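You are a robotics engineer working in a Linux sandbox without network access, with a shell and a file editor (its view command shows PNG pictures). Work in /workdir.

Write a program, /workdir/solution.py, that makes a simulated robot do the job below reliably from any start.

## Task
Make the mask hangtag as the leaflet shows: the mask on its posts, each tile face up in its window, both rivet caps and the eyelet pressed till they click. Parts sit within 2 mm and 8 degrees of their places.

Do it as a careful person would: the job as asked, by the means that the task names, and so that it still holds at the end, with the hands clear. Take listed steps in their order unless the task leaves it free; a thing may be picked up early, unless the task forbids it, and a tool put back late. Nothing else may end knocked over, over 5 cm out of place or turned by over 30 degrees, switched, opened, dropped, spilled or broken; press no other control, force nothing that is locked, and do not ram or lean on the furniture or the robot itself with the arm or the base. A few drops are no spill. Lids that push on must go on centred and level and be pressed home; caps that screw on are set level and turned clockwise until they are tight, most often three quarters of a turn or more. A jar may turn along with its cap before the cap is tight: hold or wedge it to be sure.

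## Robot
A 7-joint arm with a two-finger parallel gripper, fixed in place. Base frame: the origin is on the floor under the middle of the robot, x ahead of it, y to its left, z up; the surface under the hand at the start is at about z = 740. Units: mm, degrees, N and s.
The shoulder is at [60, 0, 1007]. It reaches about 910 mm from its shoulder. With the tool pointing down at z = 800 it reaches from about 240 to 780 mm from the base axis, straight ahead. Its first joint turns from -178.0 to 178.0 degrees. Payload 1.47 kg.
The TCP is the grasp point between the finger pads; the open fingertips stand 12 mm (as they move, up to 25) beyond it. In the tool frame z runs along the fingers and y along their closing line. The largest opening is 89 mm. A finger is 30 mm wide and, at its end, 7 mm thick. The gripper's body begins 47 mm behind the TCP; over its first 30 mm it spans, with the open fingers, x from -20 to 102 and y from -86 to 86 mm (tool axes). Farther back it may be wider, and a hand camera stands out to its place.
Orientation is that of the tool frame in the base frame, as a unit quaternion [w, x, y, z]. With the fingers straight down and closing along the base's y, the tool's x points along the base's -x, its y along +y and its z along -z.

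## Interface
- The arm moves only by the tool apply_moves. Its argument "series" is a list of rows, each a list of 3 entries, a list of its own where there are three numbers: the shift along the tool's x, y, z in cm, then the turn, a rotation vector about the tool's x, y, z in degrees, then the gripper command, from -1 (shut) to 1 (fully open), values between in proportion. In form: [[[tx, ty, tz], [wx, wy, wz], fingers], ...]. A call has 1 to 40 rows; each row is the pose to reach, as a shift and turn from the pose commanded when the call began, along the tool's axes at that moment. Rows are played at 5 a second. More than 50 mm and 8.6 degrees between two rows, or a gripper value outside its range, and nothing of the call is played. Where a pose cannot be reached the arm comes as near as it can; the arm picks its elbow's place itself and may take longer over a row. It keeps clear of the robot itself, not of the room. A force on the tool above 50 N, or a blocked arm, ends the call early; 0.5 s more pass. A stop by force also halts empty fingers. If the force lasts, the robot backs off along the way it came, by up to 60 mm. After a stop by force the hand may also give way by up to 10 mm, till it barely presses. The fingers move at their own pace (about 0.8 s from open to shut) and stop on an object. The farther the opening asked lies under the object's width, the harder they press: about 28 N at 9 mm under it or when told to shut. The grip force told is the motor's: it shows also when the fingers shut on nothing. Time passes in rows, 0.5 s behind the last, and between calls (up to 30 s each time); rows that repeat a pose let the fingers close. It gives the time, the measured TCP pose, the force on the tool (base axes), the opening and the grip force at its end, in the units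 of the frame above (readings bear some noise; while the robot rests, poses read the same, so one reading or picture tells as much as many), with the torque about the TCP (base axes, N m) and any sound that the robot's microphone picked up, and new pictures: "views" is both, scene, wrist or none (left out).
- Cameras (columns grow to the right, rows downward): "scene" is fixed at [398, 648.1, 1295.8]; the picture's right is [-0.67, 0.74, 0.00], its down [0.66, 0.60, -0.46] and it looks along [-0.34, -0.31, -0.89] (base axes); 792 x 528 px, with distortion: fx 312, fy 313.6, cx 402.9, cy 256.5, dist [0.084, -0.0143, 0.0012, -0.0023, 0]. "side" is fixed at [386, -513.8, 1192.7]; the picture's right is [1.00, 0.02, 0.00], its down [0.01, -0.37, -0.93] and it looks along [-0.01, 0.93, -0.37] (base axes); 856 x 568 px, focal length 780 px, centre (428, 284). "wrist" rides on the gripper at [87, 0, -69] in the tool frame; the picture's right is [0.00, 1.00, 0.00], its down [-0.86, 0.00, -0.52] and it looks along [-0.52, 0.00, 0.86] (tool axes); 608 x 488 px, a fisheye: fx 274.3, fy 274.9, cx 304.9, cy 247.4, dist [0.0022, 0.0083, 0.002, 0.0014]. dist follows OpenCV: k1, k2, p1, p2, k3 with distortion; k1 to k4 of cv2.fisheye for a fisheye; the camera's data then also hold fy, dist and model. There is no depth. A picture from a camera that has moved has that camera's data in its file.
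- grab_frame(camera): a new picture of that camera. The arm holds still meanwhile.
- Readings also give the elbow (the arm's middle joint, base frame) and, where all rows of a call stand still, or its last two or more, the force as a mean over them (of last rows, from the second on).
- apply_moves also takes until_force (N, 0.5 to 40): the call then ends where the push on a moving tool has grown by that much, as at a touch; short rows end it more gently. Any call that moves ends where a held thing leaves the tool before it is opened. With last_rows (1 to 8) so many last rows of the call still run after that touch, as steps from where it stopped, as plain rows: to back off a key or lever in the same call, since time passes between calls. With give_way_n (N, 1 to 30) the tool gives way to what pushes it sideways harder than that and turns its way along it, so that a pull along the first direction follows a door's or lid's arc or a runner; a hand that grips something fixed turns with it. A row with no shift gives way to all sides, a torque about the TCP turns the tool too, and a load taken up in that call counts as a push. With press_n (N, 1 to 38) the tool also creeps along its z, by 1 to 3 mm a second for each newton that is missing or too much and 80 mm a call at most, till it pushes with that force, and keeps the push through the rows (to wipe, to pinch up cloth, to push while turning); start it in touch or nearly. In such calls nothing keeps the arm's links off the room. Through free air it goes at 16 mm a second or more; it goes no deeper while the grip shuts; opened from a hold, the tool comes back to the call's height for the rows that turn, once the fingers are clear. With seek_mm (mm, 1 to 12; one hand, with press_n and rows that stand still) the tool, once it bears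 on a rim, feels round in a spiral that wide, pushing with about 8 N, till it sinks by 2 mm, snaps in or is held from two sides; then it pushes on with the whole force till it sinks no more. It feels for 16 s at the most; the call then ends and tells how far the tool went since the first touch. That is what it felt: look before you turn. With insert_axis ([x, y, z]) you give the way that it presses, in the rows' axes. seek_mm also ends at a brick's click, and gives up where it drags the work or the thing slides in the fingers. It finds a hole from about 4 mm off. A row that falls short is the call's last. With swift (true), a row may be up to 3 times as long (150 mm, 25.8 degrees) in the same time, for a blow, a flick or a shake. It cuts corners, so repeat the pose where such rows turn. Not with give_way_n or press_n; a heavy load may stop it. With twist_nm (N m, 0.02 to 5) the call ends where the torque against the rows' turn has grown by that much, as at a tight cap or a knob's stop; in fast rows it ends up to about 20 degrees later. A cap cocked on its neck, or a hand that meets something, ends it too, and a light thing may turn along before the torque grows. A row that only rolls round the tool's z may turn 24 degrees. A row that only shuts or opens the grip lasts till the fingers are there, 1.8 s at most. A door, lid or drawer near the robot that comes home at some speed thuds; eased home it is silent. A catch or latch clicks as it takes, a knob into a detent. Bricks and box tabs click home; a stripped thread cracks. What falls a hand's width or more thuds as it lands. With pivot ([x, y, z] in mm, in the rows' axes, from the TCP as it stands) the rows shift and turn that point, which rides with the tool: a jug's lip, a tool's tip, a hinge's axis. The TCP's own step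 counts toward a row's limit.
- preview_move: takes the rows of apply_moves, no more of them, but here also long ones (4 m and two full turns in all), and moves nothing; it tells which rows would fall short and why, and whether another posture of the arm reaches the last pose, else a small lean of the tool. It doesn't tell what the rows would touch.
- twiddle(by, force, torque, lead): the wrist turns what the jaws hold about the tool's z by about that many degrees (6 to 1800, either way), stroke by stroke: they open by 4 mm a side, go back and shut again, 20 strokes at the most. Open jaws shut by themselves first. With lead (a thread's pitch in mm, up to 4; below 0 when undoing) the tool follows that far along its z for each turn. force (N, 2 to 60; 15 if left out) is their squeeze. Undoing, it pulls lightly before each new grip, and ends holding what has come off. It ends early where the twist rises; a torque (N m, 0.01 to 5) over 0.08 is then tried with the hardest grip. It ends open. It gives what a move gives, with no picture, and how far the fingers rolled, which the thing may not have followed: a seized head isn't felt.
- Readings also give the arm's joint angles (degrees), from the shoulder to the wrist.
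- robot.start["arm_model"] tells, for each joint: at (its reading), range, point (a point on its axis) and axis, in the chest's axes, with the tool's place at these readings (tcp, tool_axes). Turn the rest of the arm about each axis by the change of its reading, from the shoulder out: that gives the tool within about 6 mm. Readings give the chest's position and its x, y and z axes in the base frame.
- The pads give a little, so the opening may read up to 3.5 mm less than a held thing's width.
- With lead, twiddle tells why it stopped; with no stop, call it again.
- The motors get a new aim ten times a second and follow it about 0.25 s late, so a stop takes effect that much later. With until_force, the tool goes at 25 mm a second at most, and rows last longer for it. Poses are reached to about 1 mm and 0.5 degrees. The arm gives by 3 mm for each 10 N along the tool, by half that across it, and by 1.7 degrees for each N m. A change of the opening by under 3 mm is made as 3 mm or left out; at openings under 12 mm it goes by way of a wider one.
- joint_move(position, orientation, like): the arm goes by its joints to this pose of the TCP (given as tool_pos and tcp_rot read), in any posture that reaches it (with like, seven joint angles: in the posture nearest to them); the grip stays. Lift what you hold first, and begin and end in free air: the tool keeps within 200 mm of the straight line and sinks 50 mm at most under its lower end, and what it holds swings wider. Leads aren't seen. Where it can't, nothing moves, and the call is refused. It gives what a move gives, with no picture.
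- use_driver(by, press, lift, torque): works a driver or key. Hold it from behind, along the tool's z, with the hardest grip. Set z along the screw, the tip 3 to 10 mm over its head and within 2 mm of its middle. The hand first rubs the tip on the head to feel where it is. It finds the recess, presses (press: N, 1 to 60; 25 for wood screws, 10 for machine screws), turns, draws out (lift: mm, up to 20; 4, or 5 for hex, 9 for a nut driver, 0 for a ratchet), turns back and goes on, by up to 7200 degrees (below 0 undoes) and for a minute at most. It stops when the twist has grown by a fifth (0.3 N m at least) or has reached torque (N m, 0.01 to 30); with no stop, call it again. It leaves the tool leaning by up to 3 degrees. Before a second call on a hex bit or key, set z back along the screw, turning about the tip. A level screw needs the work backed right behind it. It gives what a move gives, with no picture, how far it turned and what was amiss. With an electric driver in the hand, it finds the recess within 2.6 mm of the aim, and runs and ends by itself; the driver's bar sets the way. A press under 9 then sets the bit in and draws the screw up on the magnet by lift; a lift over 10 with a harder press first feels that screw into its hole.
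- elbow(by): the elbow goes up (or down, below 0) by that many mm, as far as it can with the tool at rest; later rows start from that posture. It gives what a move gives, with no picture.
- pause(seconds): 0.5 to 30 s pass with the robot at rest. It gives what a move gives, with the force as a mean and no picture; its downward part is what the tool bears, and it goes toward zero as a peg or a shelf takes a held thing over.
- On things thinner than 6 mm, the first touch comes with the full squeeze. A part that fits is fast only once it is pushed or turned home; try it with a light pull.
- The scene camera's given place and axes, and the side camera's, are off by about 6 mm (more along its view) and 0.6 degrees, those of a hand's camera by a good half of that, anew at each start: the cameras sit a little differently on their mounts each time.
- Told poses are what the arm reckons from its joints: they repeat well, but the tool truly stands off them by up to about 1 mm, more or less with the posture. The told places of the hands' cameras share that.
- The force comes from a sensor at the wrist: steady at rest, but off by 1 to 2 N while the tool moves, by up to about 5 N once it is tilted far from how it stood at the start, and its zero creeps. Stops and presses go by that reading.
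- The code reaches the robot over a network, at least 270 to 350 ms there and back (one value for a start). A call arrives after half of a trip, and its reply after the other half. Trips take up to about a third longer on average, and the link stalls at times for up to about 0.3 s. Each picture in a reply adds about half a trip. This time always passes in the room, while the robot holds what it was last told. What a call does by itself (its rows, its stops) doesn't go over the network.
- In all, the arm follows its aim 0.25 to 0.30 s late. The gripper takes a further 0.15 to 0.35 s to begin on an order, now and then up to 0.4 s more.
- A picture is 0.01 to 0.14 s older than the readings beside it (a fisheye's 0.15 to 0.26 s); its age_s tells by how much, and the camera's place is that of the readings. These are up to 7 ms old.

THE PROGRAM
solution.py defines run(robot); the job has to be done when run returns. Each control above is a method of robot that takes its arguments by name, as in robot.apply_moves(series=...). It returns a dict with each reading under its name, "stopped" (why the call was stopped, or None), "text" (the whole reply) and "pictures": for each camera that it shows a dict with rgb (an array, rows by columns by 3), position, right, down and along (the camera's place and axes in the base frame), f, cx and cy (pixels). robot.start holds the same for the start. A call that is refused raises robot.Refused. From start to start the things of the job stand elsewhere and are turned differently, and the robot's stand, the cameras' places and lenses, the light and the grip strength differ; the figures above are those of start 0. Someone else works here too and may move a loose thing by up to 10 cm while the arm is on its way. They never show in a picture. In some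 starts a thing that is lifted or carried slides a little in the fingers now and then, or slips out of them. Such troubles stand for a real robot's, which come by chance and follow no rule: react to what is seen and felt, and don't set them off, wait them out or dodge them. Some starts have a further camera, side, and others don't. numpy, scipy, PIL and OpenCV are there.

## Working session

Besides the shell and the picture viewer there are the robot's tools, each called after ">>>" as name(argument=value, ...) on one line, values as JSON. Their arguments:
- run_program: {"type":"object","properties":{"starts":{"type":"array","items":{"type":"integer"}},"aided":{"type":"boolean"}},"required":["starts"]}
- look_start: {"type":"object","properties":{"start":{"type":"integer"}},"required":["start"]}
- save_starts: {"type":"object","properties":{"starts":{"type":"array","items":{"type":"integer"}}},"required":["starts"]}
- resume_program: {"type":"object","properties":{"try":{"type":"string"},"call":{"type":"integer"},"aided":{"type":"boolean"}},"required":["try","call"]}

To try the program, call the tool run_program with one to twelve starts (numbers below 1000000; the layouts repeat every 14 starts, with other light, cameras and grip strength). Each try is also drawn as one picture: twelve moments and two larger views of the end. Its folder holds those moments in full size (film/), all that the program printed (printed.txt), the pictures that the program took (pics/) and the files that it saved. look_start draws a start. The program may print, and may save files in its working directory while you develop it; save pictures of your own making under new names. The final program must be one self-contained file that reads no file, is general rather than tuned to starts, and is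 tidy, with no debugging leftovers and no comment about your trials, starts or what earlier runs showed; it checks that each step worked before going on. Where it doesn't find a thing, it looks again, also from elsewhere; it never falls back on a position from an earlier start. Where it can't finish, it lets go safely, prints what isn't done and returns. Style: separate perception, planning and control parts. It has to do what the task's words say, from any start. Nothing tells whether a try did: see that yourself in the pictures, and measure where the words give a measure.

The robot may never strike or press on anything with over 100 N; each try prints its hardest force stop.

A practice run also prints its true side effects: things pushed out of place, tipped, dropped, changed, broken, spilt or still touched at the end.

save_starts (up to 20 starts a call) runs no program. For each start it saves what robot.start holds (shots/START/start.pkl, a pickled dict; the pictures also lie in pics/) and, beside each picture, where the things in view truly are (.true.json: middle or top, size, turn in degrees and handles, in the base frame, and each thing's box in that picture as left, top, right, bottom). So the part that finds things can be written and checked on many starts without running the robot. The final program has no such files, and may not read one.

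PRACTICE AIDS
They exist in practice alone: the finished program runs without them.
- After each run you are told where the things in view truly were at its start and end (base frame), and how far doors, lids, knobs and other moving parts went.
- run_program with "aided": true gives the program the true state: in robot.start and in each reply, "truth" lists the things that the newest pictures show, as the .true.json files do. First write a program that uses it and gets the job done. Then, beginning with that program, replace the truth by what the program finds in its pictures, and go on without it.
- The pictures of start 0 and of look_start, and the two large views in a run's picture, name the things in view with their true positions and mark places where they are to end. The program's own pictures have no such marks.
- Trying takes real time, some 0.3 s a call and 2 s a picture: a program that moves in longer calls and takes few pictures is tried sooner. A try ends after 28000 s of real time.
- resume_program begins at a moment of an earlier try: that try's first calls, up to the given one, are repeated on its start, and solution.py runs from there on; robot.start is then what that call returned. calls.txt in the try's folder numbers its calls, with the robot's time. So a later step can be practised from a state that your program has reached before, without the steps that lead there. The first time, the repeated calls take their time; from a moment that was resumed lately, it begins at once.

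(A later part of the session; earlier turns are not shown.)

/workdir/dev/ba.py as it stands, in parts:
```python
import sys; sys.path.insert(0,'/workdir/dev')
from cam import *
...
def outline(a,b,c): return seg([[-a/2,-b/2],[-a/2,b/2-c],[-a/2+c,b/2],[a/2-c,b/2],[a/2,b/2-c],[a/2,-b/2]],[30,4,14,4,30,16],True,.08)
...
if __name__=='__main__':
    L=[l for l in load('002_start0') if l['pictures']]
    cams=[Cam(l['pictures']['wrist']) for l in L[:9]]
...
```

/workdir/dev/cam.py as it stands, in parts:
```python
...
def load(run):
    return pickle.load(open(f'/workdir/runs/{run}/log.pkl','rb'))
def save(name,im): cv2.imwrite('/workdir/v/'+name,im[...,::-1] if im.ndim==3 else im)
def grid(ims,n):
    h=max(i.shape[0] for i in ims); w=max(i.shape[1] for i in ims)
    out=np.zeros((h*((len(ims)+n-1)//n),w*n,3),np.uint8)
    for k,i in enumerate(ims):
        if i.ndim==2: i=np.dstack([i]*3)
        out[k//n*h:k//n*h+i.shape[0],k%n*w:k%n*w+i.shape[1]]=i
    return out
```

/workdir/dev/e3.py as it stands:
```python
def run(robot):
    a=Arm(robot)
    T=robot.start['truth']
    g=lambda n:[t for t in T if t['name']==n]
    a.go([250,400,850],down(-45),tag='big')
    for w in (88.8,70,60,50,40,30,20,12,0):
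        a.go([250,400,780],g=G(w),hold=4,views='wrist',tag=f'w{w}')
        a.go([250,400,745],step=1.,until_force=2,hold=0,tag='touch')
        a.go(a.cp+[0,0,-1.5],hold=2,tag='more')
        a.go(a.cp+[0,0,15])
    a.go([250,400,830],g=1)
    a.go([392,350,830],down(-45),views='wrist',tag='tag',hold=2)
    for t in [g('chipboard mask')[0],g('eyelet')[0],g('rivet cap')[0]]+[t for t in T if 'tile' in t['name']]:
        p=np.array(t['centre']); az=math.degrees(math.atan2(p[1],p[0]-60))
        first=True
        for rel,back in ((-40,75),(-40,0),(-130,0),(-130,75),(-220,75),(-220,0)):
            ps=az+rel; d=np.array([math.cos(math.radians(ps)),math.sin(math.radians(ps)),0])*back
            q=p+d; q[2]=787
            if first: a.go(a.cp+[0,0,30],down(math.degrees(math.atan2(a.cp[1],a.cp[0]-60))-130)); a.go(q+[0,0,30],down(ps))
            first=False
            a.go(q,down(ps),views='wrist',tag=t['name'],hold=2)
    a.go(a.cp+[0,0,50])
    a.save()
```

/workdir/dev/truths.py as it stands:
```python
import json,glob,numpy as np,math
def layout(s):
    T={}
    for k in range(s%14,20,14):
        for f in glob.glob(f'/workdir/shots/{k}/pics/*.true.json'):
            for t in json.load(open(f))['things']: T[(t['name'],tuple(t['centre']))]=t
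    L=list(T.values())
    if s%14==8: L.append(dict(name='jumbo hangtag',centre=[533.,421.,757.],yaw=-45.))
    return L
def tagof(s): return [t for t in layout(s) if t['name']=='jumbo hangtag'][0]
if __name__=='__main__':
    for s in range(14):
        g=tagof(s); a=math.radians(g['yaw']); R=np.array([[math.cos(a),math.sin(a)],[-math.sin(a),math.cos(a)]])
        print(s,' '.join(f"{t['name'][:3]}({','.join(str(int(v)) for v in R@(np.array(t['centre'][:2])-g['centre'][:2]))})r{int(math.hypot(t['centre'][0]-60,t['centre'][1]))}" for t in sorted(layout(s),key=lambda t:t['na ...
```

View /workdir/v/b.png

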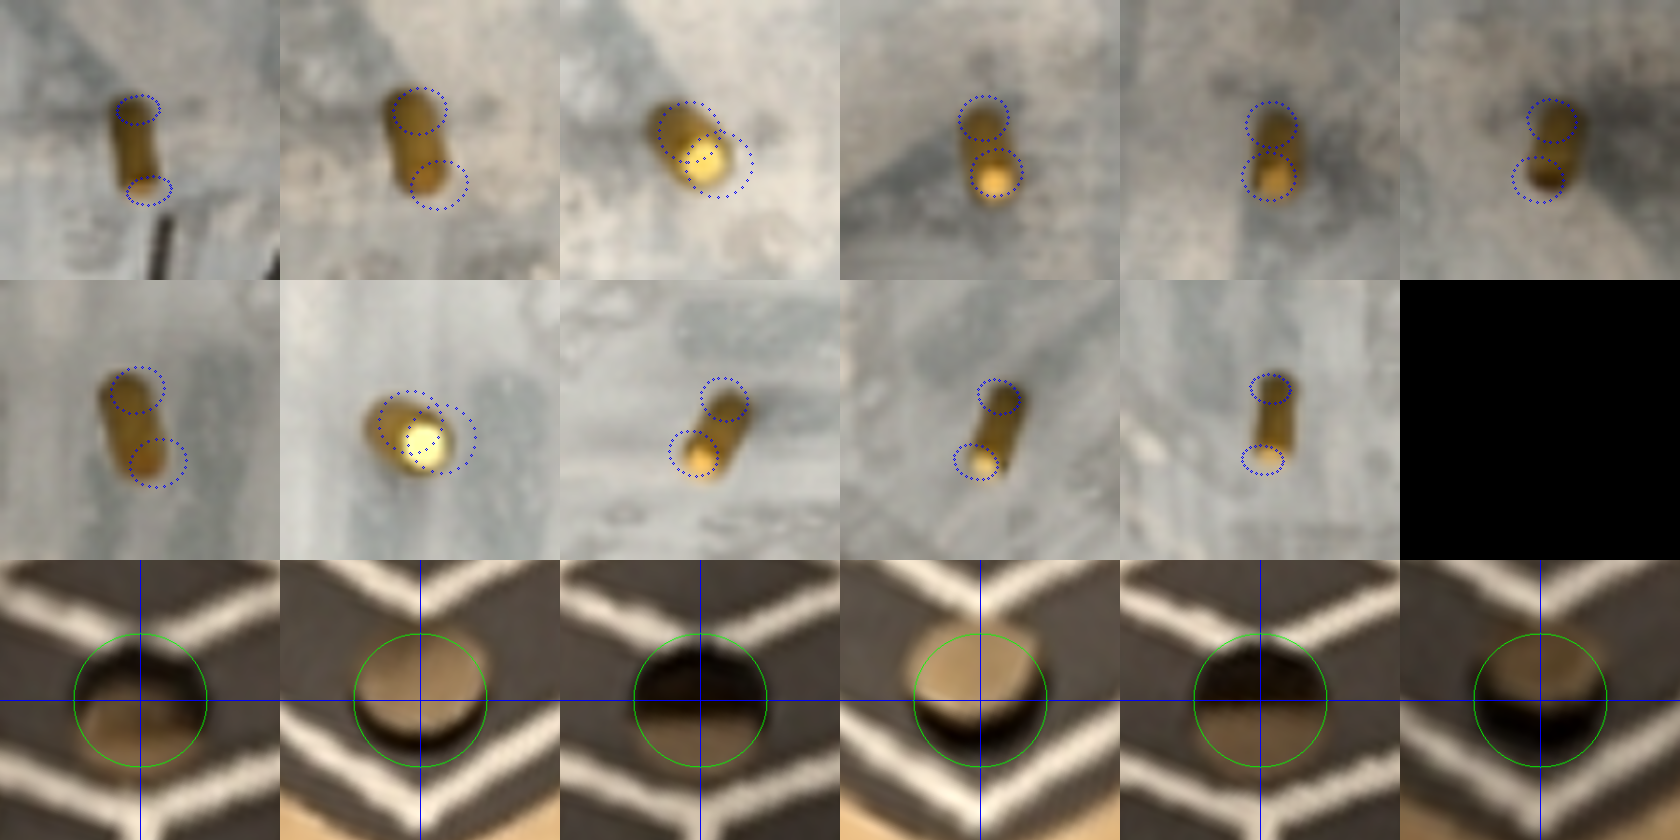

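```bash
cd /workdir; mkdir -p src; cat > src/1_geometry.py <<'EOF'
"""Assemble the mask hangtag in the order that its leaflet shows.

The file has five parts: geometry (the kit and the hand), perception (the wrist
camera), planning (grips and free places), control (the arm) and the job.
Units are mm, degrees and N.
"""
import math
from dataclasses import dataclass, replace

import cv2
import numpy as np
from scipy.ndimage import gaussian_filter1d
from scipy.spatial.transform import Rotation

# =============================================================================
# Geometry
# =============================================================================

UP = np.array([0.0, 0.0, 1.0])


def wrap(angle, period=360.0):
    return (angle + period / 2) % period - period / 2


def unit(vectors):
    return vectors / (np.linalg.norm(vectors, axis=-1, keepdims=True) + 1e-12)


def direction(yaw):
    return np.array([math.cos(math.radians(yaw)), math.sin(math.radians(yaw)), 0.0])


def turn(vector):
    return Rotation.from_rotvec(vector, degrees=True).as_matrix()


def turn_vector(matrix):
    return Rotation.from_matrix(matrix).as_rotvec(degrees=True)


def lift(points, z=0.0):
    """Flat points as points in space."""
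    return np.c_[points, np.full(len(points), z)]


@dataclass(frozen=True, eq=False)
class Pose:
    """A frame: its origin, and its axes as columns."""
    pos: np.ndarray
    axes: np.ndarray

    @staticmethod
    def flat(pos, yaw=0.0):
        return Pose(np.array(pos, float), turn(UP * yaw))

    def __matmul__(self, other):
        return Pose(self.place(other.pos), self.axes @ other.axes)

    def inverse(self):
        return Pose(-self.pos @ self.axes, self.axes.T)

    def place(self, points):
        return np.asarray(points, float) @ self.axes.T + self.pos

    def local(self, points):
        return (np.asarray(points, float) - self.pos) @ self.axes

    def nudged(self, change):
        """Shifted by change[:3] and turned about its origin by change[3:], in outer axes."""
        return Pose(self.pos + change[:3], turn(change[3:]) @ self.axes)

    def shifted(self, shift):
        return Pose(self.pos + shift, self.axes)

    @property
    def yaw(self):
        return math.degrees(math.atan2(self.axes[1, 0] - self.axes[0, 1],
                                       self.axes[0, 0] + self.axes[1, 1]))

    @property
    def tilt(self):
        return math.degrees(math.acos(min(1.0, self.axes[2, 2])))


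def ellipse(width, height, sides=32):
    angle = np.arange(sides) * 2 * math.pi / sides
    return np.c_[width / 2 * np.cos(angle), height / 2 * np.sin(angle)]


def rectangle(width, height):
    return np.array([[-1, -1], [1, -1], [1, 1], [-1, 1]]) * [width / 2, height / 2]


def arch(width, height):
    angle = np.linspace(0, math.pi, 15)
    bow = np.c_[np.cos(angle), np.sin(angle) - 1] * width / 2 + [0, height / 2]
    return np.vstack([rectangle(width, height)[:2], bow])


def blunt_triangle(side, cut):
    corners = np.array([direction(angle)[:2] for angle in (210, 330, 90)]) * side / math.sqrt(3)
    return np.array([corners[k] + (corners[(k + step) % 3] - corners[k]) * cut / side
                     for k in range(3) for step in (-1, 1)])


def bow(start, middle, end):
    """A parabola through three points."""
    return np.polynomial.polynomial.polyval(
        np.linspace(0, 1, 14), np.polynomial.polynomial.polyfit([0, 0.5, 1], [start, middle, end], 2)).T


def closed(outline):
    return np.vstack([outline, outline[:1]])


def prism(outline, low, high):
    return np.vstack([lift(outline, low), lift(outline, high)])


EDGE, DARK_LINE, LIGHT_LINE = range(3)


class Marks:
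    """Points along drawn lines and edges. An edge has its dark side on the left."""

    def __init__(self, curves, z, spacing):
        points, tangents, kinds = [], [], []
        for kind, curve in curves:
            for start, end in zip(curve[:-1], curve[1:]):
                count = max(1, int(np.linalg.norm(end - start) / spacing) - 1)
                for share in (np.arange(count) + 1) / (count + 1):
                    points.append(start + (end - start) * share)
                    tangents.append(unit(end - start))
                    kinds.append(kind)
        self.points, self.tangents, self.kinds = lift(points, z), lift(tangents), np.array(kinds)


@dataclass(frozen=True, eq=False)
class Part:
    """A kind of part. Its frame lies in the middle of its underside."""
    name: str
    outline: np.ndarray
    height: float
    period: float           # the turn after which it looks the same; 0 if it is round
    lines: tuple = ()       # what is drawn on its face
    rings: tuple = ()       # (radius, z) along the profile of a turned part

    @property
    def radius(self):
        return float(np.linalg.norm(self.outline, axis=1).max())

    @property
    def hull(self):
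        return prism(self.outline, 0.0, self.height)


def tile(name, outline, period):
    return Part(name, outline, 11.0, period,
                tuple((DARK_LINE, closed(outline * scale)) for scale in (0.76, 0.42)))


ROUND = tile("round tile", ellipse(20.8, 20.8), 0)
SQUARE = tile("square tile", rectangle(19, 19), 90)
OVAL = tile("oval tile", ellipse(26.7, 16.8), 180)
OBLONG = tile("oblong tile", rectangle(26.1, 13.95), 180)
ARCH = tile("arched tile", arch(24, 17.9), 360)
TRIANGLE = tile("triangular tile", blunt_triangle(29.2, 4.1), 120)
TILES = (ROUND, SQUARE, OVAL, OBLONG, ARCH, TRIANGLE)

MASK_HALF_LINES = (
    ((0, 36.7), (6.6, 33.5), (12.4, 26.8), (15.9, 18.3), (17.8, 9.3), (18, 1.1), (18, -7.6),
     (16.4, -16.3), (13.8, -23.6), (8.6, -31.4), (0, -37)),
    ((18.4, 0.6), (21.4, 1.1), (24.1, -2.9), (24.2, -9.5), (21.4, -15.4), (16.8, -16.9)),
    ((0, -1.3), (5.9, 5.7), (13.5, 5.9), (17.5, 0.3)),
    ((13.4, 6), (11.5, 16.6), (7.8, 28.4)),
    ((0, 8.9), (6.1, 14.8), (12.1, 14.8)),
    ((5.9, 15), (6.3, 27.2)),
    ((0.2, 24.8), (6.3, 27.2)),
    ((0.4, 17), (6.3, 22.2)),
    ((12.1, 16.9), (16.2, 18.9)),
    ((12.9, 10.9), (17.6, 11.7)),
    ((13.9, 2.3), (9.1, -2.2), (1.5, -3.3), (2.2, -15.1), (4.4, -19.1), (0, -21.2)),
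    ((13.5, 0), (12.9, -16.3), (6.2, -31.7)),
    ((0, -25.15), (6.5, -26), (0, -29.5)),
)
MASK_HALF_OUTLINE = np.array([
    (0, -39), (9.5, -32.5), (15, -24), (17.5, -18), (22.5, -16), (25.5, -10), (25.5, -3), (22.5, 2.3),
    (19, 2.5), (19, 9.5), (17, 19), (13.3, 27.5), (7.2, 34.7), (0, 38.7)])
MASK = Part("mask", np.vstack([MASK_HALF_OUTLINE, MASK_HALF_OUTLINE[-2:0:-1] * [-1, 1]]), 4.0, 360,
            tuple((LIGHT_LINE, np.array(line) * [side, 1]) for line in MASK_HALF_LINES for side in (1, -1)))
CAP = Part("rivet cap", ellipse(12, 12), 10.0, 0, rings=((6, 0), (6, 7), (5, 8.3), (3, 9.5), (0.5, 10)))
EYELET = Part("eyelet", ellipse(20, 20), 9.5, 0, rings=((10, 5.5), (10, 9.5)))

# The tag's frame lies in the middle of its face, with y toward the eyelet's hole.
TAG_OVER_TABLE = 14.0
TAG_OUTLINE = np.array([(-1, -1), (1, -1), (1, 1), (1, 1), (-1, 1), (-1, 1)]) * [54.85, 104.85] + np.array(
    [(0, 0), (0, 0), (0, -14.5), (-14.5, 0), (14.5, 0), (0, -14.5)])
JIG_OUTLINE = rectangle(146, 246)
WINDOWS = {part: np.array([35.0, 56.0 - 28 * row]) for row, part in enumerate(TILES)}
POSTS = (np.array([-20.5, -13.0]), np.array([-20.5, -75.0]))
EYELET_HOLE = np.array([0.0, 89.0])
TAG_STROKES = (
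    np.array([(29.9, 88.3), (30.1, 99.3)]), np.array([(30.6, 88.5), (47, 94.6)]),
    np.array([(30.5, 87.9), (48.6, 77.8)]), np.array([(30.7, 88.3), (19.4, 75.8)]),
    np.array([(30.5, 88.85), (15.5, 83.7)]),
    bow((-30, 44.4), (-44.7, 18.2), (-50, -10.3))[3:], bow((-29.8, 44.2), (-36.2, 21.3), (-40, -2.4))[3:],
    bow((-28, 43.8), (-26.1, 24), (-24.9, 3.1))[3:], bow((-50, -39.2), (-50.2, -71), (-39.55, -98.5)))
TAG_DIAMONDS = [ellipse(8.1, 8.1, 4) + (x, top - 11 * row)
                for x, top, rows in ((-47.05, 87.95, 5), (-37.05, 82.95, 4), (-27, 88, 3), (-17, 83, 3))
                for row in range(rows)]
TAG_CUTOUTS = [part.outline * (1 + 0.7 / np.ptp(part.outline, axis=0)) + WINDOWS[part] for part in TILES] + [
    ellipse(10.4, 10.4, 16) + EYELET_HOLE]
TAG_MARKS = Marks([(EDGE, closed(shape)) for shape in TAG_CUTOUTS + TAG_DIAMONDS]
                  + [(DARK_LINE, stroke) for stroke in TAG_STROKES], 0.0, 1.8)
FACE_MARKS = {part: Marks(part.lines, part.height, 1.2) for part in TILES + (MASK,)}

FINGER_WIDTH, FINGER_THICKNESS = 30.0, 7.0
FULL_OPENING = 88.8


def tip_reach(opening):
    """How far the fingertips stand beyond the TCP."""
    return float(np.interp(opening, (0, 12, 20, 30, 40, 50, 60, 70, FULL_OPENING),
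                           (24.2, 25.1, 25.2, 24.8, 24.1, 22.8, 21.0, 18.8, 12.1)))


def hand_axes(heading, pitch=0.0):
    """Fingers down, the camera looking along heading; pitch swings the fingertips that way."""
    return turn(UP * heading) @ np.diag([-1.0, 1.0, -1.0]) @ turn([0.0, pitch, 0.0])

EOF
cat > src/2_perception.py <<'EOF'

# =============================================================================
# Perception
# =============================================================================

class View:
    """A picture of the fisheye wrist camera, placed in the base frame."""

    def __init__(self, picture, tool, opening, mount_error):
        self.picture, self.tool, self.opening = picture, tool, opening
        self.rgb = np.asarray(picture["rgb"], np.float32)
        self.grey = cv2.cvtColor(self.rgb, cv2.COLOR_RGB2GRAY)
        left, _, right = np.linalg.svd(np.array([picture[key] for key in ("right", "down", "along")], float).T)
        self.told = Pose(np.array(picture["position"], float), left @ right)
        self.camera = self.told @ mount_error
        self.focal = np.array([picture["f"], picture.get("fy", picture["f"])], float)
        self.centre = np.array([picture["cx"], picture["cy"]], float)
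        self.bend = np.r_[1.0, np.asarray(picture["dist"], float)]
        self.clear = np.zeros(self.grey.shape, np.uint8)
        cv2.circle(self.clear, tuple(int(v) for v in self.centre), int(1.09 * self.focal[0]), 1, -1)
        self.clear[:4], self.clear[-4:] = 0, 0
        self._hide_hand()

    def _hide_hand(self):
        tip, inner = tip_reach(self.opening), self.opening / 2
        for side in (-1, 1):
            for half, near, far, low, high in ((16.5, -1.5, 10, tip + 1.5, tip - 48), (20, 2, 24, tip - 26, -60),
                                               (20, 10, 60, tip - 42, -60)):
                self.hide(self.tool.place([(x, side * (inner + y), z) for x in (-half, half)
                                           for y in (near, far) for z in (low, high)]))
        self.clear[int(self.centre[1] + 0.65 * self.focal[1]):] = 0

    def hide(self, corners):
        """Mark what lies behind the convex body with these corners as unseen."""
        cv2.fillConvexPoly(self.clear, cv2.convexHull(self.project(corners).round().astype(np.int32)), 0)

    def sees(self, pixels):
        return self.sample(self.clear, pixels[None], cv2.INTER_NEAREST)[0] > 0

    def project(self, points, camera=None):
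        local = (camera or self.camera).local(points)
        aside = np.hypot(local[..., 0], local[..., 1]) + 1e-9
        angle = np.arctan2(aside, local[..., 2])
        scale = angle * np.polynomial.polynomial.polyval(angle ** 2, self.bend) / aside
        return self.centre + self.focal * local[..., :2] * scale[..., None]

    def along_sight(self, point, z):
        """Where the line of sight through a point meets the height z."""
        sight = point - self.camera.pos
        return self.camera.pos + sight * (z - self.camera.pos[2]) / sight[2]

    def blur_at(self, point):
        """The size of a pixel there, in mm."""
        return float(np.linalg.norm(point - self.camera.pos)) / self.focal[0]

    @staticmethod
    def sample(image, pixels, method=cv2.INTER_CUBIC):
        return cv2.remap(image, pixels.astype(np.float32), None, method)

    def plan_view(self, image, frame, half, step):
        """The image laid onto a square round a frame's origin (columns x, rows y), and where it is clear."""
        ticks = np.arange(-half, half + 1) * step
        x, y = np.meshgrid(ticks, ticks)
        pixels = self.project(frame.place(np.dstack([x, y, 0 * x])))
        return self.sample(image, pixels, cv2.INTER_LINEAR), self.sample(self.clear, pixels, cv2.INTER_NEAREST) > 0


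@dataclass(frozen=True, eq=False)
class Trace:
    """Points of a model, each with the pixel where its edge or line is seen and the normal there."""
    view: View
    points: np.ndarray
    pixels: np.ndarray
    normals: np.ndarray
    sought: int

    def misses(self, pose, camera=None):
        return ((self.view.project(pose.place(self.points), camera) - self.pixels) * self.normals).sum(axis=1)


def trace_across(view, image, points, pixels, normals, kinds, reach):
    """Seek edges and lines within reach (pixels) across where they are expected."""
    step, margin = 0.25, 12
    offsets = np.arange(-round(reach / step) - margin, round(reach / step) + margin + 1) * step
    beside = normals[:, None, ::-1] * [1, -1]
    across = pixels[:, None] + offsets[None, :, None] * normals[:, None]
    profile = sum(view.sample(image, across + shift * beside) for shift in (-0.7, 0.0, 0.7)) / 3
    slope = gaussian_filter1d(profile, 0.6 / step, axis=1, order=1) / step
    dip = gaussian_filter1d(profile, 0.8 / step, axis=1, order=2, truncate=6) / step ** 2
    response = np.choose(kinds[:, None], (slope, dip, -dip))
    best = response[:, margin:-margin].argmax(axis=1) + margin
    before, peak, after = (response[np.arange(len(best)), best + k] for k in (-1, 0, 1))
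    found = offsets[best] + step * np.clip((after - before) / (2 * (2 * peak - before - after) + 1e-9), -1, 1)
    visible = view.sees(pixels)
    good = visible & (peak > 1.5) & (peak > before) & (peak > after)
    return Trace(view, points[good], (pixels + found[:, None] * normals)[good], normals[good], int(visible.sum()))


def trace_marks(view, marks, pose, reach):
    pixels = view.project(pose.place(marks.points))
    along = unit(view.project(pose.place(marks.points + 0.2 * marks.tangents)) - pixels)
    return trace_across(view, view.grey, marks.points, pixels, along[:, ::-1] * [-1, 1], marks.kinds, reach)


def trace_silhouette(view, rings, pose, reach):
    """Trace the outline of a brass or copper part by its colour."""
    points = np.vstack([lift(ellipse(2 * radius, 2 * radius, 48), z) for radius, z in rings])
    pixels = view.project(pose.place(points))
    rim = cv2.convexHull(pixels.astype(np.float32), returnPoints=False)[:, 0]
    points, pixels = points[rim], pixels[rim]
    ahead, behind = np.roll(pixels, -1, axis=0) - pixels, pixels - np.roll(pixels, 1, axis=0)
    normals = unit(ahead + behind)[:, ::-1] * [1, -1]
    normals *= np.sign((normals * (pixels - pixels.mean(axis=0))).sum())
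    around = view.sample(view.rgb, (pixels + 5 * normals)[None])[0]
    ground = np.clip(np.median(around[:, 0] / np.maximum(around[:, 2], 1)), 1.0, 2.2)
    pallor = ground * view.rgb[..., 2] - view.rgb[..., 0]
    return trace_across(view, pallor, points, pixels, normals, np.full(len(points), EDGE), reach)


def trace_part(view, part, pose, reach):
    if part.rings:
        return trace_silhouette(view, part.rings, pose, reach)
    return trace_marks(view, FACE_MARKS[part], pose, reach)


def settle(misses, start, spread, scatter, mean=0.0):
    """Robust least squares for numbers that lie within about spread of mean."""
    values, probe = np.array(start, float), 1e-3
    for _ in range(5):
        miss = misses(values)
        slopes = np.array([misses(values + probe * axis) - miss for axis in np.eye(len(values))]).T / probe
        weighted = slopes.T / (scatter ** 2 + miss ** 2)
        values -= np.linalg.solve(weighted @ slopes + np.diag(spread ** -2.0),
                                  weighted @ miss + (values - mean) * spread ** -2.0)
    return values


@dataclass(frozen=True, eq=False)
class Fit:
    """A measured pose, the number of model points that agree with it and their share of those in sight."""
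    pose: Pose
    count: int
    share: float


def fit_pose(tracer, guess, spread, reaches=(3.0, 2.0, 1.5)):
    """Refine a pose. tracer(pose, reach) gives traces; spread is how far the guess may be off."""
    change = np.zeros(6)
    for reach in reaches:
        traces = tracer(guess.nudged(change), reach)
        change = settle(lambda values: np.concatenate([trace.misses(guess.nudged(values)) for trace in traces]),
                        change, np.array(spread, float), 0.25 * reach)
    pose = guess.nudged(change)
    count = sum(int((np.abs(trace.misses(pose)) < 0.5).sum()) for trace in traces)
    return Fit(pose, count, count / max(1, sum(trace.sought for trace in traces)))


def draw(shapes, half_size, step, blur, ground):
    """A template in plan view, from (shade, curve, line width or 0 to fill)."""
    fine = 4
    half = np.ceil(np.asarray(half_size) / step).astype(int)
    canvas = np.full(tuple((2 * half[::-1] + 1) * fine), ground, np.float32)
    for shade, curve, width in shapes:
        corners = [(((curve / step + half + 0.5) * fine - 0.5) * 16).round().astype(np.int32)]
        if width:
            cv2.polylines(canvas, corners, False, shade, max(1, round(width / step * fine)), shift=4)
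        else:
            cv2.fillPoly(canvas, corners, shade, shift=4)
    small = cv2.resize(canvas, tuple(int(v) for v in 2 * half + 1), interpolation=cv2.INTER_AREA)
    return cv2.GaussianBlur(small, (0, 0), max(0.4, blur / step))


def match(view, image, template, step, centre, radius, yaws):
    """The best fit of a level template within radius of centre: its score and its pose."""
    corner = np.array(template.shape[::-1]) // 2
    slack = math.ceil(radius / step)
    half = int(np.linalg.norm(corner + slack)) + 1
    plan, clear = view.plan_view(image, Pose.flat(centre), half, step)
    if clear.mean() < 0.3:
        return 0.0, Pose.flat(centre)
    plan[~clear] = plan[clear].mean()
    best = (-1.0, None)
    for yaw in yaws:
        axes = turn(UP * yaw)[:2, :2]
        turned = cv2.warpAffine(plan, np.c_[axes, half - axes @ (corner + slack)],
                                tuple(int(v) for v in 2 * (corner + slack) + 1),
                                flags=cv2.INTER_LINEAR | cv2.WARP_INVERSE_MAP)
        _, score, _, spot = cv2.minMaxLoc(cv2.matchTemplate(turned, template, cv2.TM_CCOEFF_NORMED))
        if score > best[0]:
            best = (score, Pose.flat(centre + np.r_[axes @ (np.array(spot) - slack) * step, 0], yaw))
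    return best


def peaks(score, apart, floor, most):
    """The highest local maxima of a plan, as (column, row)."""
    top = (score >= cv2.dilate(score, np.ones((apart, apart), np.uint8))) & (score > floor)
    rows, columns = np.nonzero(top)
    return np.c_[columns, rows][np.argsort(-score[rows, columns])[:most]]


def spot_tag(view, z):
    """Roughly where the tag lies in a picture taken from afar, or None."""
    step, half = 5.0, 140
    below = np.r_[view.camera.pos[:2], z]
    plan, clear = view.plan_view(np.log(cv2.blur(view.rgb, (3, 3)) + 8), Pose.flat(below), half, step)
    blueness = plan[..., 2] - plan[..., 0]
    blueness = np.where(clear, blueness - np.median(blueness[clear]), 0).astype(np.float32)
    shapes = ([(0.0, JIG_OUTLINE, 0), (1.0, TAG_OUTLINE, 0)] + [(0.0, shape, 0) for shape in TAG_CUTOUTS]
              + [(0.55, np.array([(-55, 35), (0, 65), (0, 105), (-40, 105), (-55, 90)]), 0)])
    template = draw(shapes, (83, 133), 2.5, 2.5, 0.6)
    blue = np.sqrt(view.rgb[..., 2])
    spots = peaks(cv2.GaussianBlur(np.maximum(blueness, 0), (0, 0), 8), 21, 0.05, 5)
    found = [match(view, blue, template, 2.5, below + np.r_[(spot - half) * step, 0], 60, range(0, 360, 4))
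             for spot in spots]
    score, pose = max(found, key=lambda pair: pair[0], default=(0.0, None))
    return pose if score > 0.5 else None


def measure_tag(view, guess, rough=False):
    """The tag's pose as this picture shows it, or None."""
    if rough:
        shapes = [(0.0, shape, 0) for shape in TAG_CUTOUTS + TAG_DIAMONDS] + [(0.0, s, 1.8) for s in TAG_STROKES]
        _, guess = match(view, view.grey, draw(shapes, (54, 104), 1.0, 0.8, 1.0), 1.0, guess.pos, 25,
                         guess.yaw + np.arange(-8, 9))
    fit = fit_pose(lambda pose, reach: [trace_marks(view, TAG_MARKS, pose, reach)], guess,
                   (3, 3, 5, 0.5, 0.5, 2) if rough else (2, 2, 1, 0.15, 0.15, 0.5),
                   (6, 4, 2.5, 1.5) if rough else (4, 2.5, 1.5))
    return fit.pose if fit.count > 100 and fit.share > 0.55 else None


def calibrate(views, seen):
    """The camera's error of mounting and the tag's level pose, from the tag as seen at several headings.

    The tag's height is left as the camera sees it: only a touch can tell it from the camera's own.
    """
    traces = [trace_marks(view, TAG_MARKS, pose, 1.5) for view, pose in zip(views, seen)]
    start = Pose.flat(np.mean([pose.pos for pose in seen], axis=0), seen[0].yaw)
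    unmoved = Pose.flat((0, 0, 0))

    def unpack(values):
        return unmoved.nudged(values[:6]), start.nudged(np.r_[values[6:9], 0, 0, values[9]])

    def misses(values):
        mount, tag = unpack(values)
        return np.concatenate([trace.misses(tag, (trace.view.told @ mount).nudged(slip))
                               for trace, slip in zip(traces, values[10:].reshape(-1, 6))])

    spread = np.r_[[4] * 3, [0.5] * 3, [20] * 4, [0.4, 0.4, 0.4, 0.04, 0.04, 0.06] * len(views)]
    values = np.zeros(len(spread))
    for scatter in (4.0, 0.5):
        values = settle(misses, values, spread, scatter)
    return unpack(values)

EOF
cat > dev/lib.py <<'EOF'
import glob,pickle,sys,time
exec(''.join(open(f).read() for f in sorted(glob.glob('/workdir/src/[123]_*.py'))))
from truths import layout,tagof
from cam import save,grid,load
np.set_printoptions(precision=2,suppress=True,linewidth=200)
I=Pose.flat((0,0,0))
def mkview(l,mount=I):
    q=l['tcp_rot']; return View(l['pictures']['wrist'],Pose(np.array(l['tool_pos'],float),Rotation.from_quat([*q[1:],q[0]]).as_matrix()),l['width'],mount)
def overlay(v,traces,pose,centre,half=40,f=5,gain=1.3):
    u,w=v.project(centre).astype(int); M=np.array([[f,0,(half-u+.5)*f-.5],[0,f,(half-w+.5)*f-.5]],float)
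    im=cv2.warpAffine(np.clip(v.rgb*gain,0,255),M,(2*half*f,2*half*f),flags=cv2.INTER_CUBIC).clip(0,255).astype(np.uint8)
    for t in traces:
        for P,c in ((t.pixels,(0,255,0)),(v.project(pose.place(t.points)),(0,0,255))):
            for q in P@M[:,:2].T+M[:,2]: cv2.circle(im,(int(round(q[0])),int(round(q[1]))),1,c,-1)
    return im
EOF
cat > /tmp/t.py <<'EOF'
import sys; sys.path.insert(0,'/workdir/dev')
from lib import *
for s in range(20):
    v=mkview(pickle.load(open(f'/workdir/shots/{s}/start.pkl','rb'))); t=time.time(); p=spot_tag(v,754); g=tagof(s)
    print(s,None if p is None else (p.pos[:2]-g['centre'][:2],round(wrap(p.yaw-g['yaw']))),'%.1f'%(time.time()-t),end=' | ')
print()
L=[l for l in load('002_start0') if l['pictures']][:9]
V=[mkview(l) for l in L]; g=Pose.flat((385,355,754),-42)
S=[measure_tag(v,g,True) for v in V]
for p in S: print(p.pos,'%.2f %.2f'%(p.yaw,p.tilt))
t=time.time(); m,tag=calibrate([V[k] for k in (3,6,8)],[S[k] for k in (3,6,8)]); print(m.pos,turn_vector(m.axes),tag.pos,tag.yaw,time.time()-t)
m,tag=calibrate(V,S); print(m.pos,turn_vector(m.axes),tag.pos,tag.yaw)
m=Pose(m.pos+V[0].told.axes.T@[0,0,754-tag.pos[2]],m.axes); tag=Pose.flat([*tag.pos[:2],754],tag.yaw); print(m.pos)
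V=[mkview(l,m) for l in L][2:]; S=[measure_tag(v,tag) for v in V]
for p in S: print(p.pos,'%.2f %.2f'%(p.yaw,p.tilt))
from scipy.optimize import least_squares
def fitrings(V,frames,x0,rings,name):
    x=np.array(x0,float)
    for it in range(6):
        T=[trace_silhouette(v,rings(x),f@Pose.flat([x[0],x[1],0]),2.5 if it<2 else 1.5) for v,f in zip(V,frames)]
        R0=np.array(rings(x),float)
        def res(y):
            R1=np.array(rings(y),float); out=[]
            for t,f in zip(T,frames):
                k=np.abs(t.points[:,2:3]-R0[:,1]).argmin(1); P=np.c_[t.points[:,:2]*(R1[k,0]/R0[k,0])[:,None],R1[k,1]]
                out.append(replace(t,points=P).misses(f@Pose.flat([y[0],y[1],0])))
            return np.r_[np.concatenate(out),(y-x0)*.1]
        r=least_squares(res,x,loss='cauchy',f_scale=.3); x=r.x
    print(name,x,'res',np.median(abs(r.fun)))
    return [overlay(v,[t],f@Pose.flat([x[0],x[1],0]),f.place([x[0],x[1],5]),35,4) for v,t,f in zip(V,T,frames)],x
for y in(-13,-75): fitrings(V,S,[-20.5,y,1.7,9,1.2,11],lambda x:((x[2],0),(x[2],x[3]),(x[4],x[5])),'post')
L=[l for l in load('004_start0') if l['pictures']]; ims=[]
for n,p,x0,rings in (('rivet cap',(472,259,740),[0,0,6,0,7,5,8.5,3,9.6],lambda x:((x[2],x[3]),(x[2],x[4]),(x[5],x[6]),(x[7],x[8]))),('eyelet',(162,531,740),[0,0,10,5.5,9.5],lambda x:((x[2],x[3]),(x[2],x[4])))):
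    V=[mkview(l,m) for l in L if l['tag']==n]; F=[Pose.flat(p)]*6
    for rep in range(3):
        i,x=fitrings(V,F,x0,rings,n); x0=x
        # absorb arm error per pair of views with the same heading
        for ks in ((0,1),(2,3),(4,5)):
            f=fit_pose(lambda q,r:[trace_silhouette(V[k],rings(x),q,r) for k in ks],F[ks[0]]@Pose.flat([x[0],x[1],0]),(2,2,.01,.01,.01,.01))
            for k in ks: F[k]=f.pose
        x0[:2]=0
    ims+=i
save('a.png',grid(ims,6))
pickle.dump((m.pos,m.axes),open('/tmp/mount0.pkl','wb'))
EOF
python3 /tmp/t.py
```

```text
0 (array([ 5.38, -3.49]), 1) 0.4 | 1 (array([-1.58,  0.25]), 1) 0.5 | 2 (array([-3.45, -1.05]), 1) 0.4 | 3 (array([-11.97,  -6.94]), 1) 0.4 | 4 (array([-1.66, -6.8 ]), 1) 0.4 | 5 (array([-4.59, -5.7 ]), 1) 0.4 | 6 (array([-2.99, -3.14]), 1) 0.4 | 7 (array([-1.02, -1.81]), 1) 0.5 | 8 (array([-4.83,  2.1 ]), 1) 0.4 | 9 (array([-4.99, -3.84]), 1) 0.5 | 10 (array([-0.45, -5.01]), 1) 0.4 | 11 (array([-7.43, -2.14]), 1) 0.4 | 12 (array([-1.89, -3.34]), 1) 0.4 | 13 (array([1.01, 3.69]), 2) 0.4 | 14 (array([ 2.14, -5.34]), 1) 0.5 | 15 (array([ 2.07, -3.04]), 1) 0.5 | 16 (array([-5.19, -3.5 ]), 1) 0.5 | 17 (array([-1.07, -0.84]), 1) 0.5 | 18 (array([2.37, 4.6 ]), 1) 0.5 | 19 (array([-3.22, -3.94]), 1) 0.5 | 
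[392.33 351.23 757.88] -45.03 0.30
[392.02 351.09 757.19] -45.08 0.28
[391.33 351.42 757.61] -45.05 0.28
[391.18 351.57 757.8 ] -45.04 0.31
[391.2  351.46 757.18] -45.06 0.28
[391.1  352.02 757.24] -44.90 0.19
[392.29 351.71 757.41] -44.94 0.34
[393.07 351.03 757.3 ] -44.97 0.37
[393.28 350.25 757.34] -45.00 0.27
[-1.81  0.28  0.33] [0.03 0.27 0.12] [392.1  350.81 757.39] -44.96549831816261 0.06751704216003418
[-1.68  0.04  0.62] [0.04 0.25 0.13] [392.14 350.87 756.89] -44.99099063120729
[-1.68 -1.45  3.09]
[392.24 350.89 754.14] -45.03 0.03
[392.13 351.01 754.36] -45.02 0.07
[392.14 350.92 753.76] -45.03 0.04
[391.38 351.09 753.88] -44.89 0.08
[391.81 350.87 754.1 ] -44.93 0.15
[392.12 350.78 753.95] -44.95 0.09
[392.39 350.75 753.92] -44.97 0.03
post [-20.08 -13.04   1.64   8.71   0.58  10.43] res 0.10239012981064846
post [-20.05 -74.57   1.63   8.97   1.2   11.  ] res 0.24359722442375992
rivet cap [-0.35  1.36  6.1   0.54  6.18  4.97  7.84  3.    9.6 ] res 0.2744670997988801
rivet cap [-0.01 -0.01  6.11  0.44  5.94  4.51  8.39  3.    9.6 ] res 0.14496785400601908
rivet cap [-0.   -0.    6.11  0.41  5.85  4.54  8.32  3.    9.6 ] res 0.13743135193974504
eyelet [0.48 0.5  9.85 5.52 8.47] res 0.3069091635731077
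eyelet [ 0.01 -0.01  9.86  5.25  8.29] res 0.1784839861021055
eyelet [ 0.   -0.    9.87  5.18  8.22] res 0.16522813979254508
```

View /workdir/v/a.png

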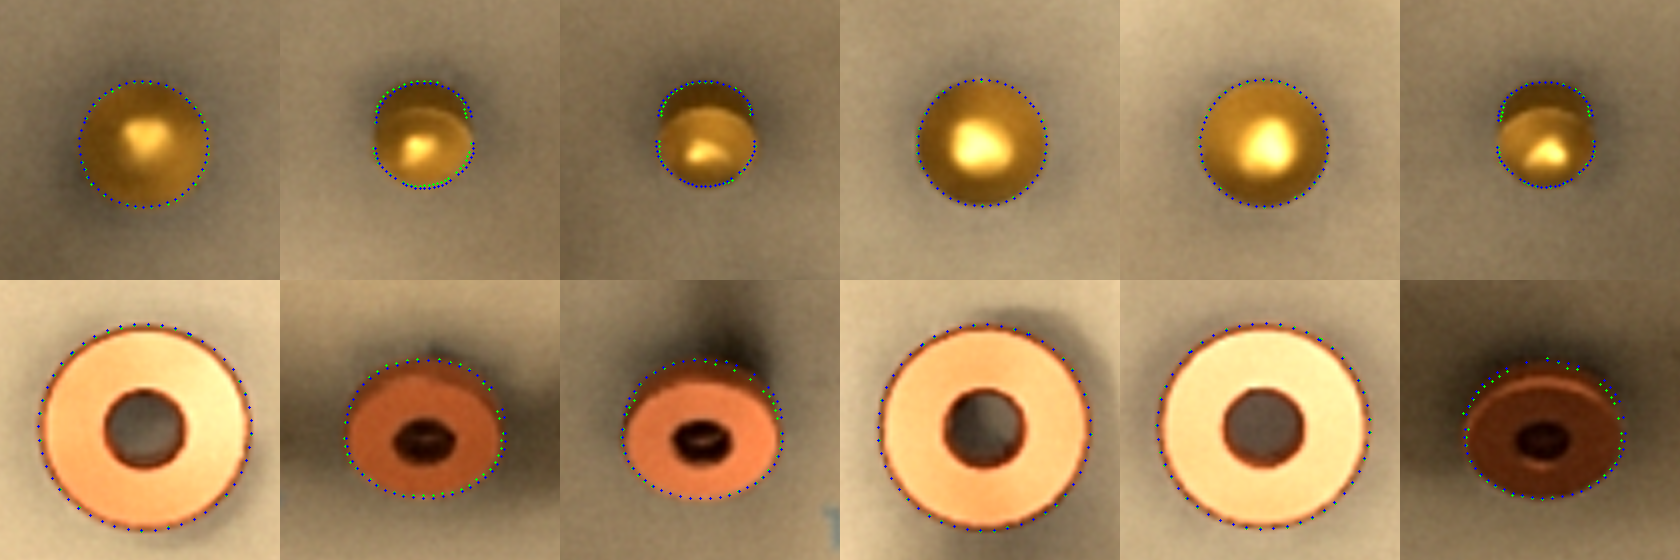

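```bash
cd /workdir; python3 - <<'EOF'
p='src/1_geometry.py'; s=open(p).read()
s=s.replace("rings=((6, 0), (6, 7), (5, 8.3), (3, 9.5), (0.5, 10)))","rings=((6.1, 0.4), (6.1, 5.9), (4.55, 8.3), (2.5, 9.6)))")
s=s.replace("rings=((10, 5.5), (10, 9.5)))","rings=((9.9, 5.2), (9.9, 8.3)))")
s=s.replace("POSTS = (np.array([-20.5, -13.0]), np.array([-20.5, -75.0]))","POSTS = (np.array([-20.05, -13.03]), np.array([-20.05, -74.55]))\nMASK_PLACE = np.array([-20.05, -41.75])")
open(p,'w').write(s)
EOF
cat >> src/2_perception.py <<'EOF'

def warmth(view, point):
    """An image in which brass and copper stand out from the ground round a point."""
    ring = view.project(point + lift(ellipse(50, 50)))
    colours = view.sample(view.rgb, ring[None], cv2.INTER_LINEAR)[0][view.sees(ring)]
    ground = np.median(colours[:, 0] / np.maximum(colours[:, 2], 1)) if len(colours) else 1.3
    excess = view.rgb[..., 0] - np.clip(ground, 1.0, 2.2) * view.rgb[..., 2]
    return np.clip(excess / (view.rgb[..., 0] + 20), 0, 0.3).astype(np.float32)


def match_part(view, part, guess, radius, swing=180.0):
    """The best level fit of a part's look within radius and swing of a guess: its score and its pose."""
    step = 0.7 if part is MASK else 0.4
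    blur = 0.7 * view.blur_at(guess.pos)
    if part.rings:
        rise = np.mean([z for _, z in part.rings[:2]])
        middle = guess.pos + UP * rise
        points = guess.pos + np.vstack([lift(ellipse(2 * size, 2 * size), z) for size, z in part.rings])
        shadow = np.array([view.along_sight(point, middle[2]) - middle for point in points], np.float32)[:, :2]
        template = draw([(1.0, cv2.convexHull(shadow.copy())[:, 0], 0)], [part.radius + 6] * 2, step, blur, 0.0)
        score, pose = match(view, warmth(view, middle), template, step, middle, radius, [0.0])
    else:
        rise = part.height
        if part is MASK:
            shapes = [(0.0, part.outline, 0)] + [(1.0, line, 1.3) for _, line in part.lines]
            template = draw(shapes, (20, 36), step, blur, 0.4)
        else:
            shapes = [(0.0, line, 1.1) for _, line in part.lines] + [(0.0, part.outline * 0.14, 0)]
            template = draw(shapes, np.abs(part.outline).max(axis=0) * 0.88, step, blur, 1.0)
        template -= cv2.GaussianBlur(template, (0, 0), 1.5 / step)
        detail = np.log(view.grey + 8)
        detail -= cv2.GaussianBlur(detail, (0, 0), max(1.2, 1.5 / view.blur_at(guess.pos)))
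        swing = min(swing, part.period / 2)
        yaws = guess.yaw + np.linspace(-swing, swing, int(swing / (1.5 if part is MASK else 3)) + 1)
        score, pose = match(view, np.clip(detail, -0.4, 0.4), template, step, guess.pos + UP * rise, radius, yaws)
    return score, pose.shifted(-UP * rise)


def fit_part(views, part, guess, shift=2.0, rise=0.5, tilt=0.3):
    """Refine a part's pose in one or more pictures; the numbers tell how far the guess may be off."""
    spread = (shift, shift, rise, tilt, tilt, 5.0 if part.period else 0.01)
    return fit_pose(lambda pose, reach: [trace_part(view, part, pose, reach) for view in views], guess, spread,
                    (3.0, 2.0, 1.5) if part.rings else (2.0, 1.5, 1.5))
EOF
cat > src/4_control.py <<'EOF'

# =============================================================================
# Control
# =============================================================================

class Arm:
    """Moves the hand by heading and pitch, and keeps track of the pose that the robot aims at."""

    def __init__(self, robot):
        self.robot, self.reply = robot, robot.start
        self.mount_error = Pose.flat((0, 0, 0))
        self.opening = FULL_OPENING
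        self.aim = self.pose
        bearing = bearing_of(self.aim.pos)
        near = bearing - 180 - self.reply["joint angles"][6]
        heading = math.degrees(math.atan2(-self.aim.axes[0, 1], self.aim.axes[1, 1]))
        self.heading, self.pitch = near + wrap(heading - near), 0.0

    @property
    def pose(self):
        w, *xyz = self.reply["tcp_rot"]
        return Pose(np.array(self.reply["tool_pos"], float), Rotation.from_quat([*xyz, w]).as_matrix())

    @property
    def width(self):
        return float(self.reply["width"])

    @property
    def push(self):
        """The upward force on the tool."""
        return float(self.reply.get("mean force", self.reply["wrist_force"])[2])

    def view(self):
        if "wrist" not in self.reply["pictures"]:
            self.play([], rest=1, views="wrist")
        return View(self.reply["pictures"]["wrist"], self.pose, self.width, self.mount_error)

    def leg(self, start, end, step):
        """Evenly spaced (position, heading, pitch) after start, up to end."""
        count = max(1, math.ceil(max(np.linalg.norm(end[0] - start[0]) / step,
                                     math.hypot(end[1] - start[1], end[2] - start[2]) / 8.0)))
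        return [tuple(a + (b - a) * k / count for a, b in zip(start, end)) for k in range(1, count + 1)]

    def play(self, stops, rest=1, views="none", **options):
        """Play one call through these (position, heading, pitch); tell why it stopped early, if it did."""
        start = self.aim
        stops = stops + [stops[-1] if stops else (start.pos, self.heading, self.pitch)] * rest
        grip = 2 * self.opening / FULL_OPENING - 1
        rows = [[(start.local(pos) / 10).tolist(), turn_vector(start.axes.T @ hand_axes(heading, pitch)).tolist(), grip]
                for pos, heading, pitch in stops]
        self.reply = self.robot.apply_moves(series=rows, views=views, **options)
        pos, self.heading, self.pitch = stops[-1]
        self.aim = Pose(np.array(pos, float), hand_axes(self.heading, self.pitch))
        if self.reply["stopped"]:
            way = unit(self.aim.pos - start.pos)
            self.aim = Pose(start.pos + way * (way @ (self.pose.pos - start.pos)), self.aim.axes)
        return self.reply["stopped"]

    def go(self, *places, heading=None, pitch=None, step=45.0, rest=1, views="none", **options):
        stops = [(self.aim.pos, self.heading, self.pitch)]
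        for place in places:
            stops += self.leg(stops[-1], (np.array(place, float), self.heading if heading is None else heading,
                                          self.pitch if pitch is None else pitch), step)
        stops = stops[1:]
        while len(stops) > 36 or abs(stops[-1][1] - self.heading) > 165:
            self.play(stops[:20], rest=0, **options)
            stops = stops[20:]
        return self.play(stops, rest, views, **options)

    def set_fingers(self, opening, rest=5, views="none"):
        self.opening = opening
        self.play([], rest, views)
EOF
cat > src/3_planning.py <<'EOF'

SHOULDER = np.array([60.0, 0.0, 1007.0])

def bearing_of(point):
    return math.degrees(math.atan2(point[1] - SHOULDER[1], point[0] - SHOULDER[0]))
EOF
cat > dev/spy.py <<'EOF'

import pickle
np.set_printoptions(precision=2,suppress=True,linewidth=200)
class Spy:
    def __init__(s,robot): s.r=robot; s.start=robot.start; s.Refused=robot.Refused; s.log=[dict(robot.start,call='start',kw={})]; s.tag=''
    def __getattr__(s,name):
        f=getattr(s.r,name)
        def call(**kw):
            rep=f(**kw); d={k:v for k,v in rep.items() if k not in('scene','wrist','side')}; d.update(call=name,kw=kw,tag=s.tag); s.log.append(d); return rep
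        return call
    def save(s):
        for d in s.log:
            for k in('scene','wrist','side'): d.pop(k,None)
        pickle.dump(s.log,open('log.pkl','wb'))
EOF
cat > dev/e4.py <<'EOF'
def run(robot):
    spy=Spy(robot)
    try: work(spy)
    finally: spy.save()
def hd(pos,yaw):
    b=bearing_of(pos); return b-180+wrap(yaw-b+180)
def work(robot):
    a=Arm(robot); T=robot.start['truth']
    def say(t):
        r=a.reply; print(len(robot.log)-1,t,a.pose.pos,'err',a.pose.pos-a.aim.pos,'F',np.array(r.get('mean force',r['wrist_force'])),r['width'],[l for l in r['text'].split('\n') if not any(l.startswith(k) for k in('time_s','tool_pos','tcp_rot','wrist_','mean force','width','gripper_f','joint','elbow','chest','stopped in row'))] or '')
    tag=spot_tag(a.view(),754); V=[];S=[]
    a.go([*(tag.pos[:2]-40),900])
    for rel in(-50,-115,-180):
        h=bearing_of(tag.pos)+rel; a.go(tag.pos+direction(h)*30+UP*90,heading=h,rest=2,views='wrist'); V.append(a.view()); S.append(measure_tag(V[-1],tag,True))
    m,tag=calibrate(V,S)
    a.set_fingers(20); a.go(tag.place([0,30,32])); a.go(tag.place([0,30,15]),step=1,rest=0,until_force=2); say('touch tag')
    z=a.pose.pos[2]-tip_reach(20); print('tag z',z,'seen',tag.pos[2])
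    a.mount_error=Pose(m.pos+V[0].told.axes.T@[0,0,z-tag.pos[2]],m.axes); tag=Pose.flat([*tag.pos[:2],z],tag.yaw); print(a.mount_error.pos,turn_vector(m.axes))
    table=z-14
    a.go(a.aim.pos+UP*50)
    caps=[t for t in T if t['name']=='rivet cap']; g=lambda n:[t for t in T if t['name']==n][0]
    jobs=[(MASK,g('chipboard mask'),MASK_PLACE,0,(0,-6),90,51,-1.5,14),(CAP,caps[0],POSTS[0],4,(0,0),90,12,2,0),(CAP,caps[1],POSTS[1],4,(0,0),90,12,2,0),
      (ROUND,g('round tile'),WINDOWS[ROUND],-3,(0,0),90,21,5.5,0),(OVAL,g('oval tile'),WINDOWS[OVAL],-3,(0,0),0,17,5.5,0),(SQUARE,g('square tile'),WINDOWS[SQUARE],-3,(0,0),90,19,5.5,0),
      (TRIANGLE,g('triangular tile'),WINDOWS[TRIANGLE],-3,(0,2.44),0,21.7,5.5,0),(ARCH,g('arched tile'),WINDOWS[ARCH],-3,(0,-2),90,24,5.5,0),(OBLONG,g('oblong tile'),WINDOWS[OBLONG],-3,(0,0),90,26,5.5,0),
      (EYELET,g('eyelet'),EYELET_HOLE,-5.5,(0,0),0,20,5.8,0)]
    for part,t,seat,sz,gp,gy,w,tipz,base in jobs:
        robot.tag=part.name; print('=====',part.name)
        gy=-gy
        P=Pose.flat([*t['centre'][:2],table+base],t['yaw'] if part.period else bearing_of(t['centre'])-90-gy)
        h=hd(P.pos,P.yaw+gy); a.opening=w+14
        a.go([*P.pos[:2],830],heading=h); a.go(P.pos+UP*70,rest=2,views='wrist'); v=a.view()
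        sc,q=match_part(v,part,P,10,20); 
        if not part.period: q=Pose(q.pos,P.axes)
        f=fit_part([v],part,q); P=Pose.flat(f.pose.pos,f.pose.yaw); print('seen',round(sc,2),P.pos,round(P.yaw,1),f.count,round(f.share,2),'free',fit_part([v],part,P,2,5,5).pose.pos)
        h=hd(P.pos,P.yaw+gy); G=P.place([*gp,tipz+tip_reach(w)])
        a.go(G+UP*15,G,heading=h,step=10,rest=2,views='wrist'); v2=a.view(); f=fit_part([v,v2],part,P,2,5,3); print('2 views',f.pose.pos,round(f.pose.yaw,1),round(f.pose.tilt,1),f.count,round(f.share,2)); say('down')
        a.set_fingers(0); say('shut'); held=a.pose.inverse()@f.pose; held=Pose(np.array([held.pos[0],(Pose(G,hand_axes(h)).inverse()@P).pos[1],held.pos[2]]),held.axes)
        goal=Pose.flat([*seat,sz]); first={MASK:11,CAP:11}.get(part,0)
        want=tag@Pose.flat([*seat,first+4]); tool=want@held.inverse(); h=hd(want.pos,tag.yaw+gy)
        a.go(a.aim.pos+UP*45); a.go([*tool.pos[:2],a.aim.pos[2]+5],heading=h); a.go(tool.pos+UP*8,rest=2,views='wrist'); v=a.view()
        guess=a.pose@held; v.hide(guess.place(part.hull)); seen=measure_tag(v,tag); v=a.view()
        sc,q=match_part(v,part,guess,5,10)
        f=fit_part([v],part,guess); ff=fit_part([v],part,guess,2,5,5)
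        print('tag',seen.pos,round(seen.yaw,2),'held',round(sc,2),f.pose.pos-guess.pos,round(wrap(f.pose.yaw-guess.yaw),2),f.count,round(f.share,2),'free',ff.pose.pos-guess.pos,round(ff.pose.tilt,1))
        held=a.pose.inverse()@f.pose; rel=seen.inverse()@f.pose
        h=a.heading-(rel.yaw if part.period else 0)
        off=hand_axes(h)@held.pos; W=lambda dz: seen.place([*seat,dz])-off
        corr=np.zeros(3)
        for k in range(3):
            p=W(first+1.5)+corr; a.go(p+[1.5,1.5,3],p,heading=h,step=1.5,rest=1); e=W(first+1.5)-a.pose.pos; print('  fine err',e); corr+=e
        dz=first+1.5; f0=a.push
        while dz>sz-9:
            dz-=1.5 if dz-sz>3 or dz<sz-1 else 1.; a.go(W(dz)+corr,step=.7,rest=2); 
            print('  dz %.1f part z %.2f F %.1f'%(dz,(a.pose.pos+off-seen.pos)[2],a.push-f0),(a.pose.pos-W(0))[:2],[l for l in a.reply['text'].split('\n') if 'sound' in l or 'click' in l or 'heard' in l])
            if a.push-f0>(25 if part.rings else 6): break
        a.view()
        a.set_fingers(w+6,rest=3); say('open'); a.go(a.pose.pos+UP*40,rest=2,views='wrist'); v=a.view(); seen=measure_tag(v,tag)
        f=fit_part([v],part,seen@goal,1,3,3); r=seen.inverse()@f.pose; print('placed',r.pos-[*seat,0],round(r.yaw,1),round(r.tilt,1),f.count,round(f.share,2))
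        a.go(a.aim.pos+UP*15)
EOF
cat src/[1234]_*.py dev/spy.py dev/e4.py > solution.py
```

```text
(no output)
```

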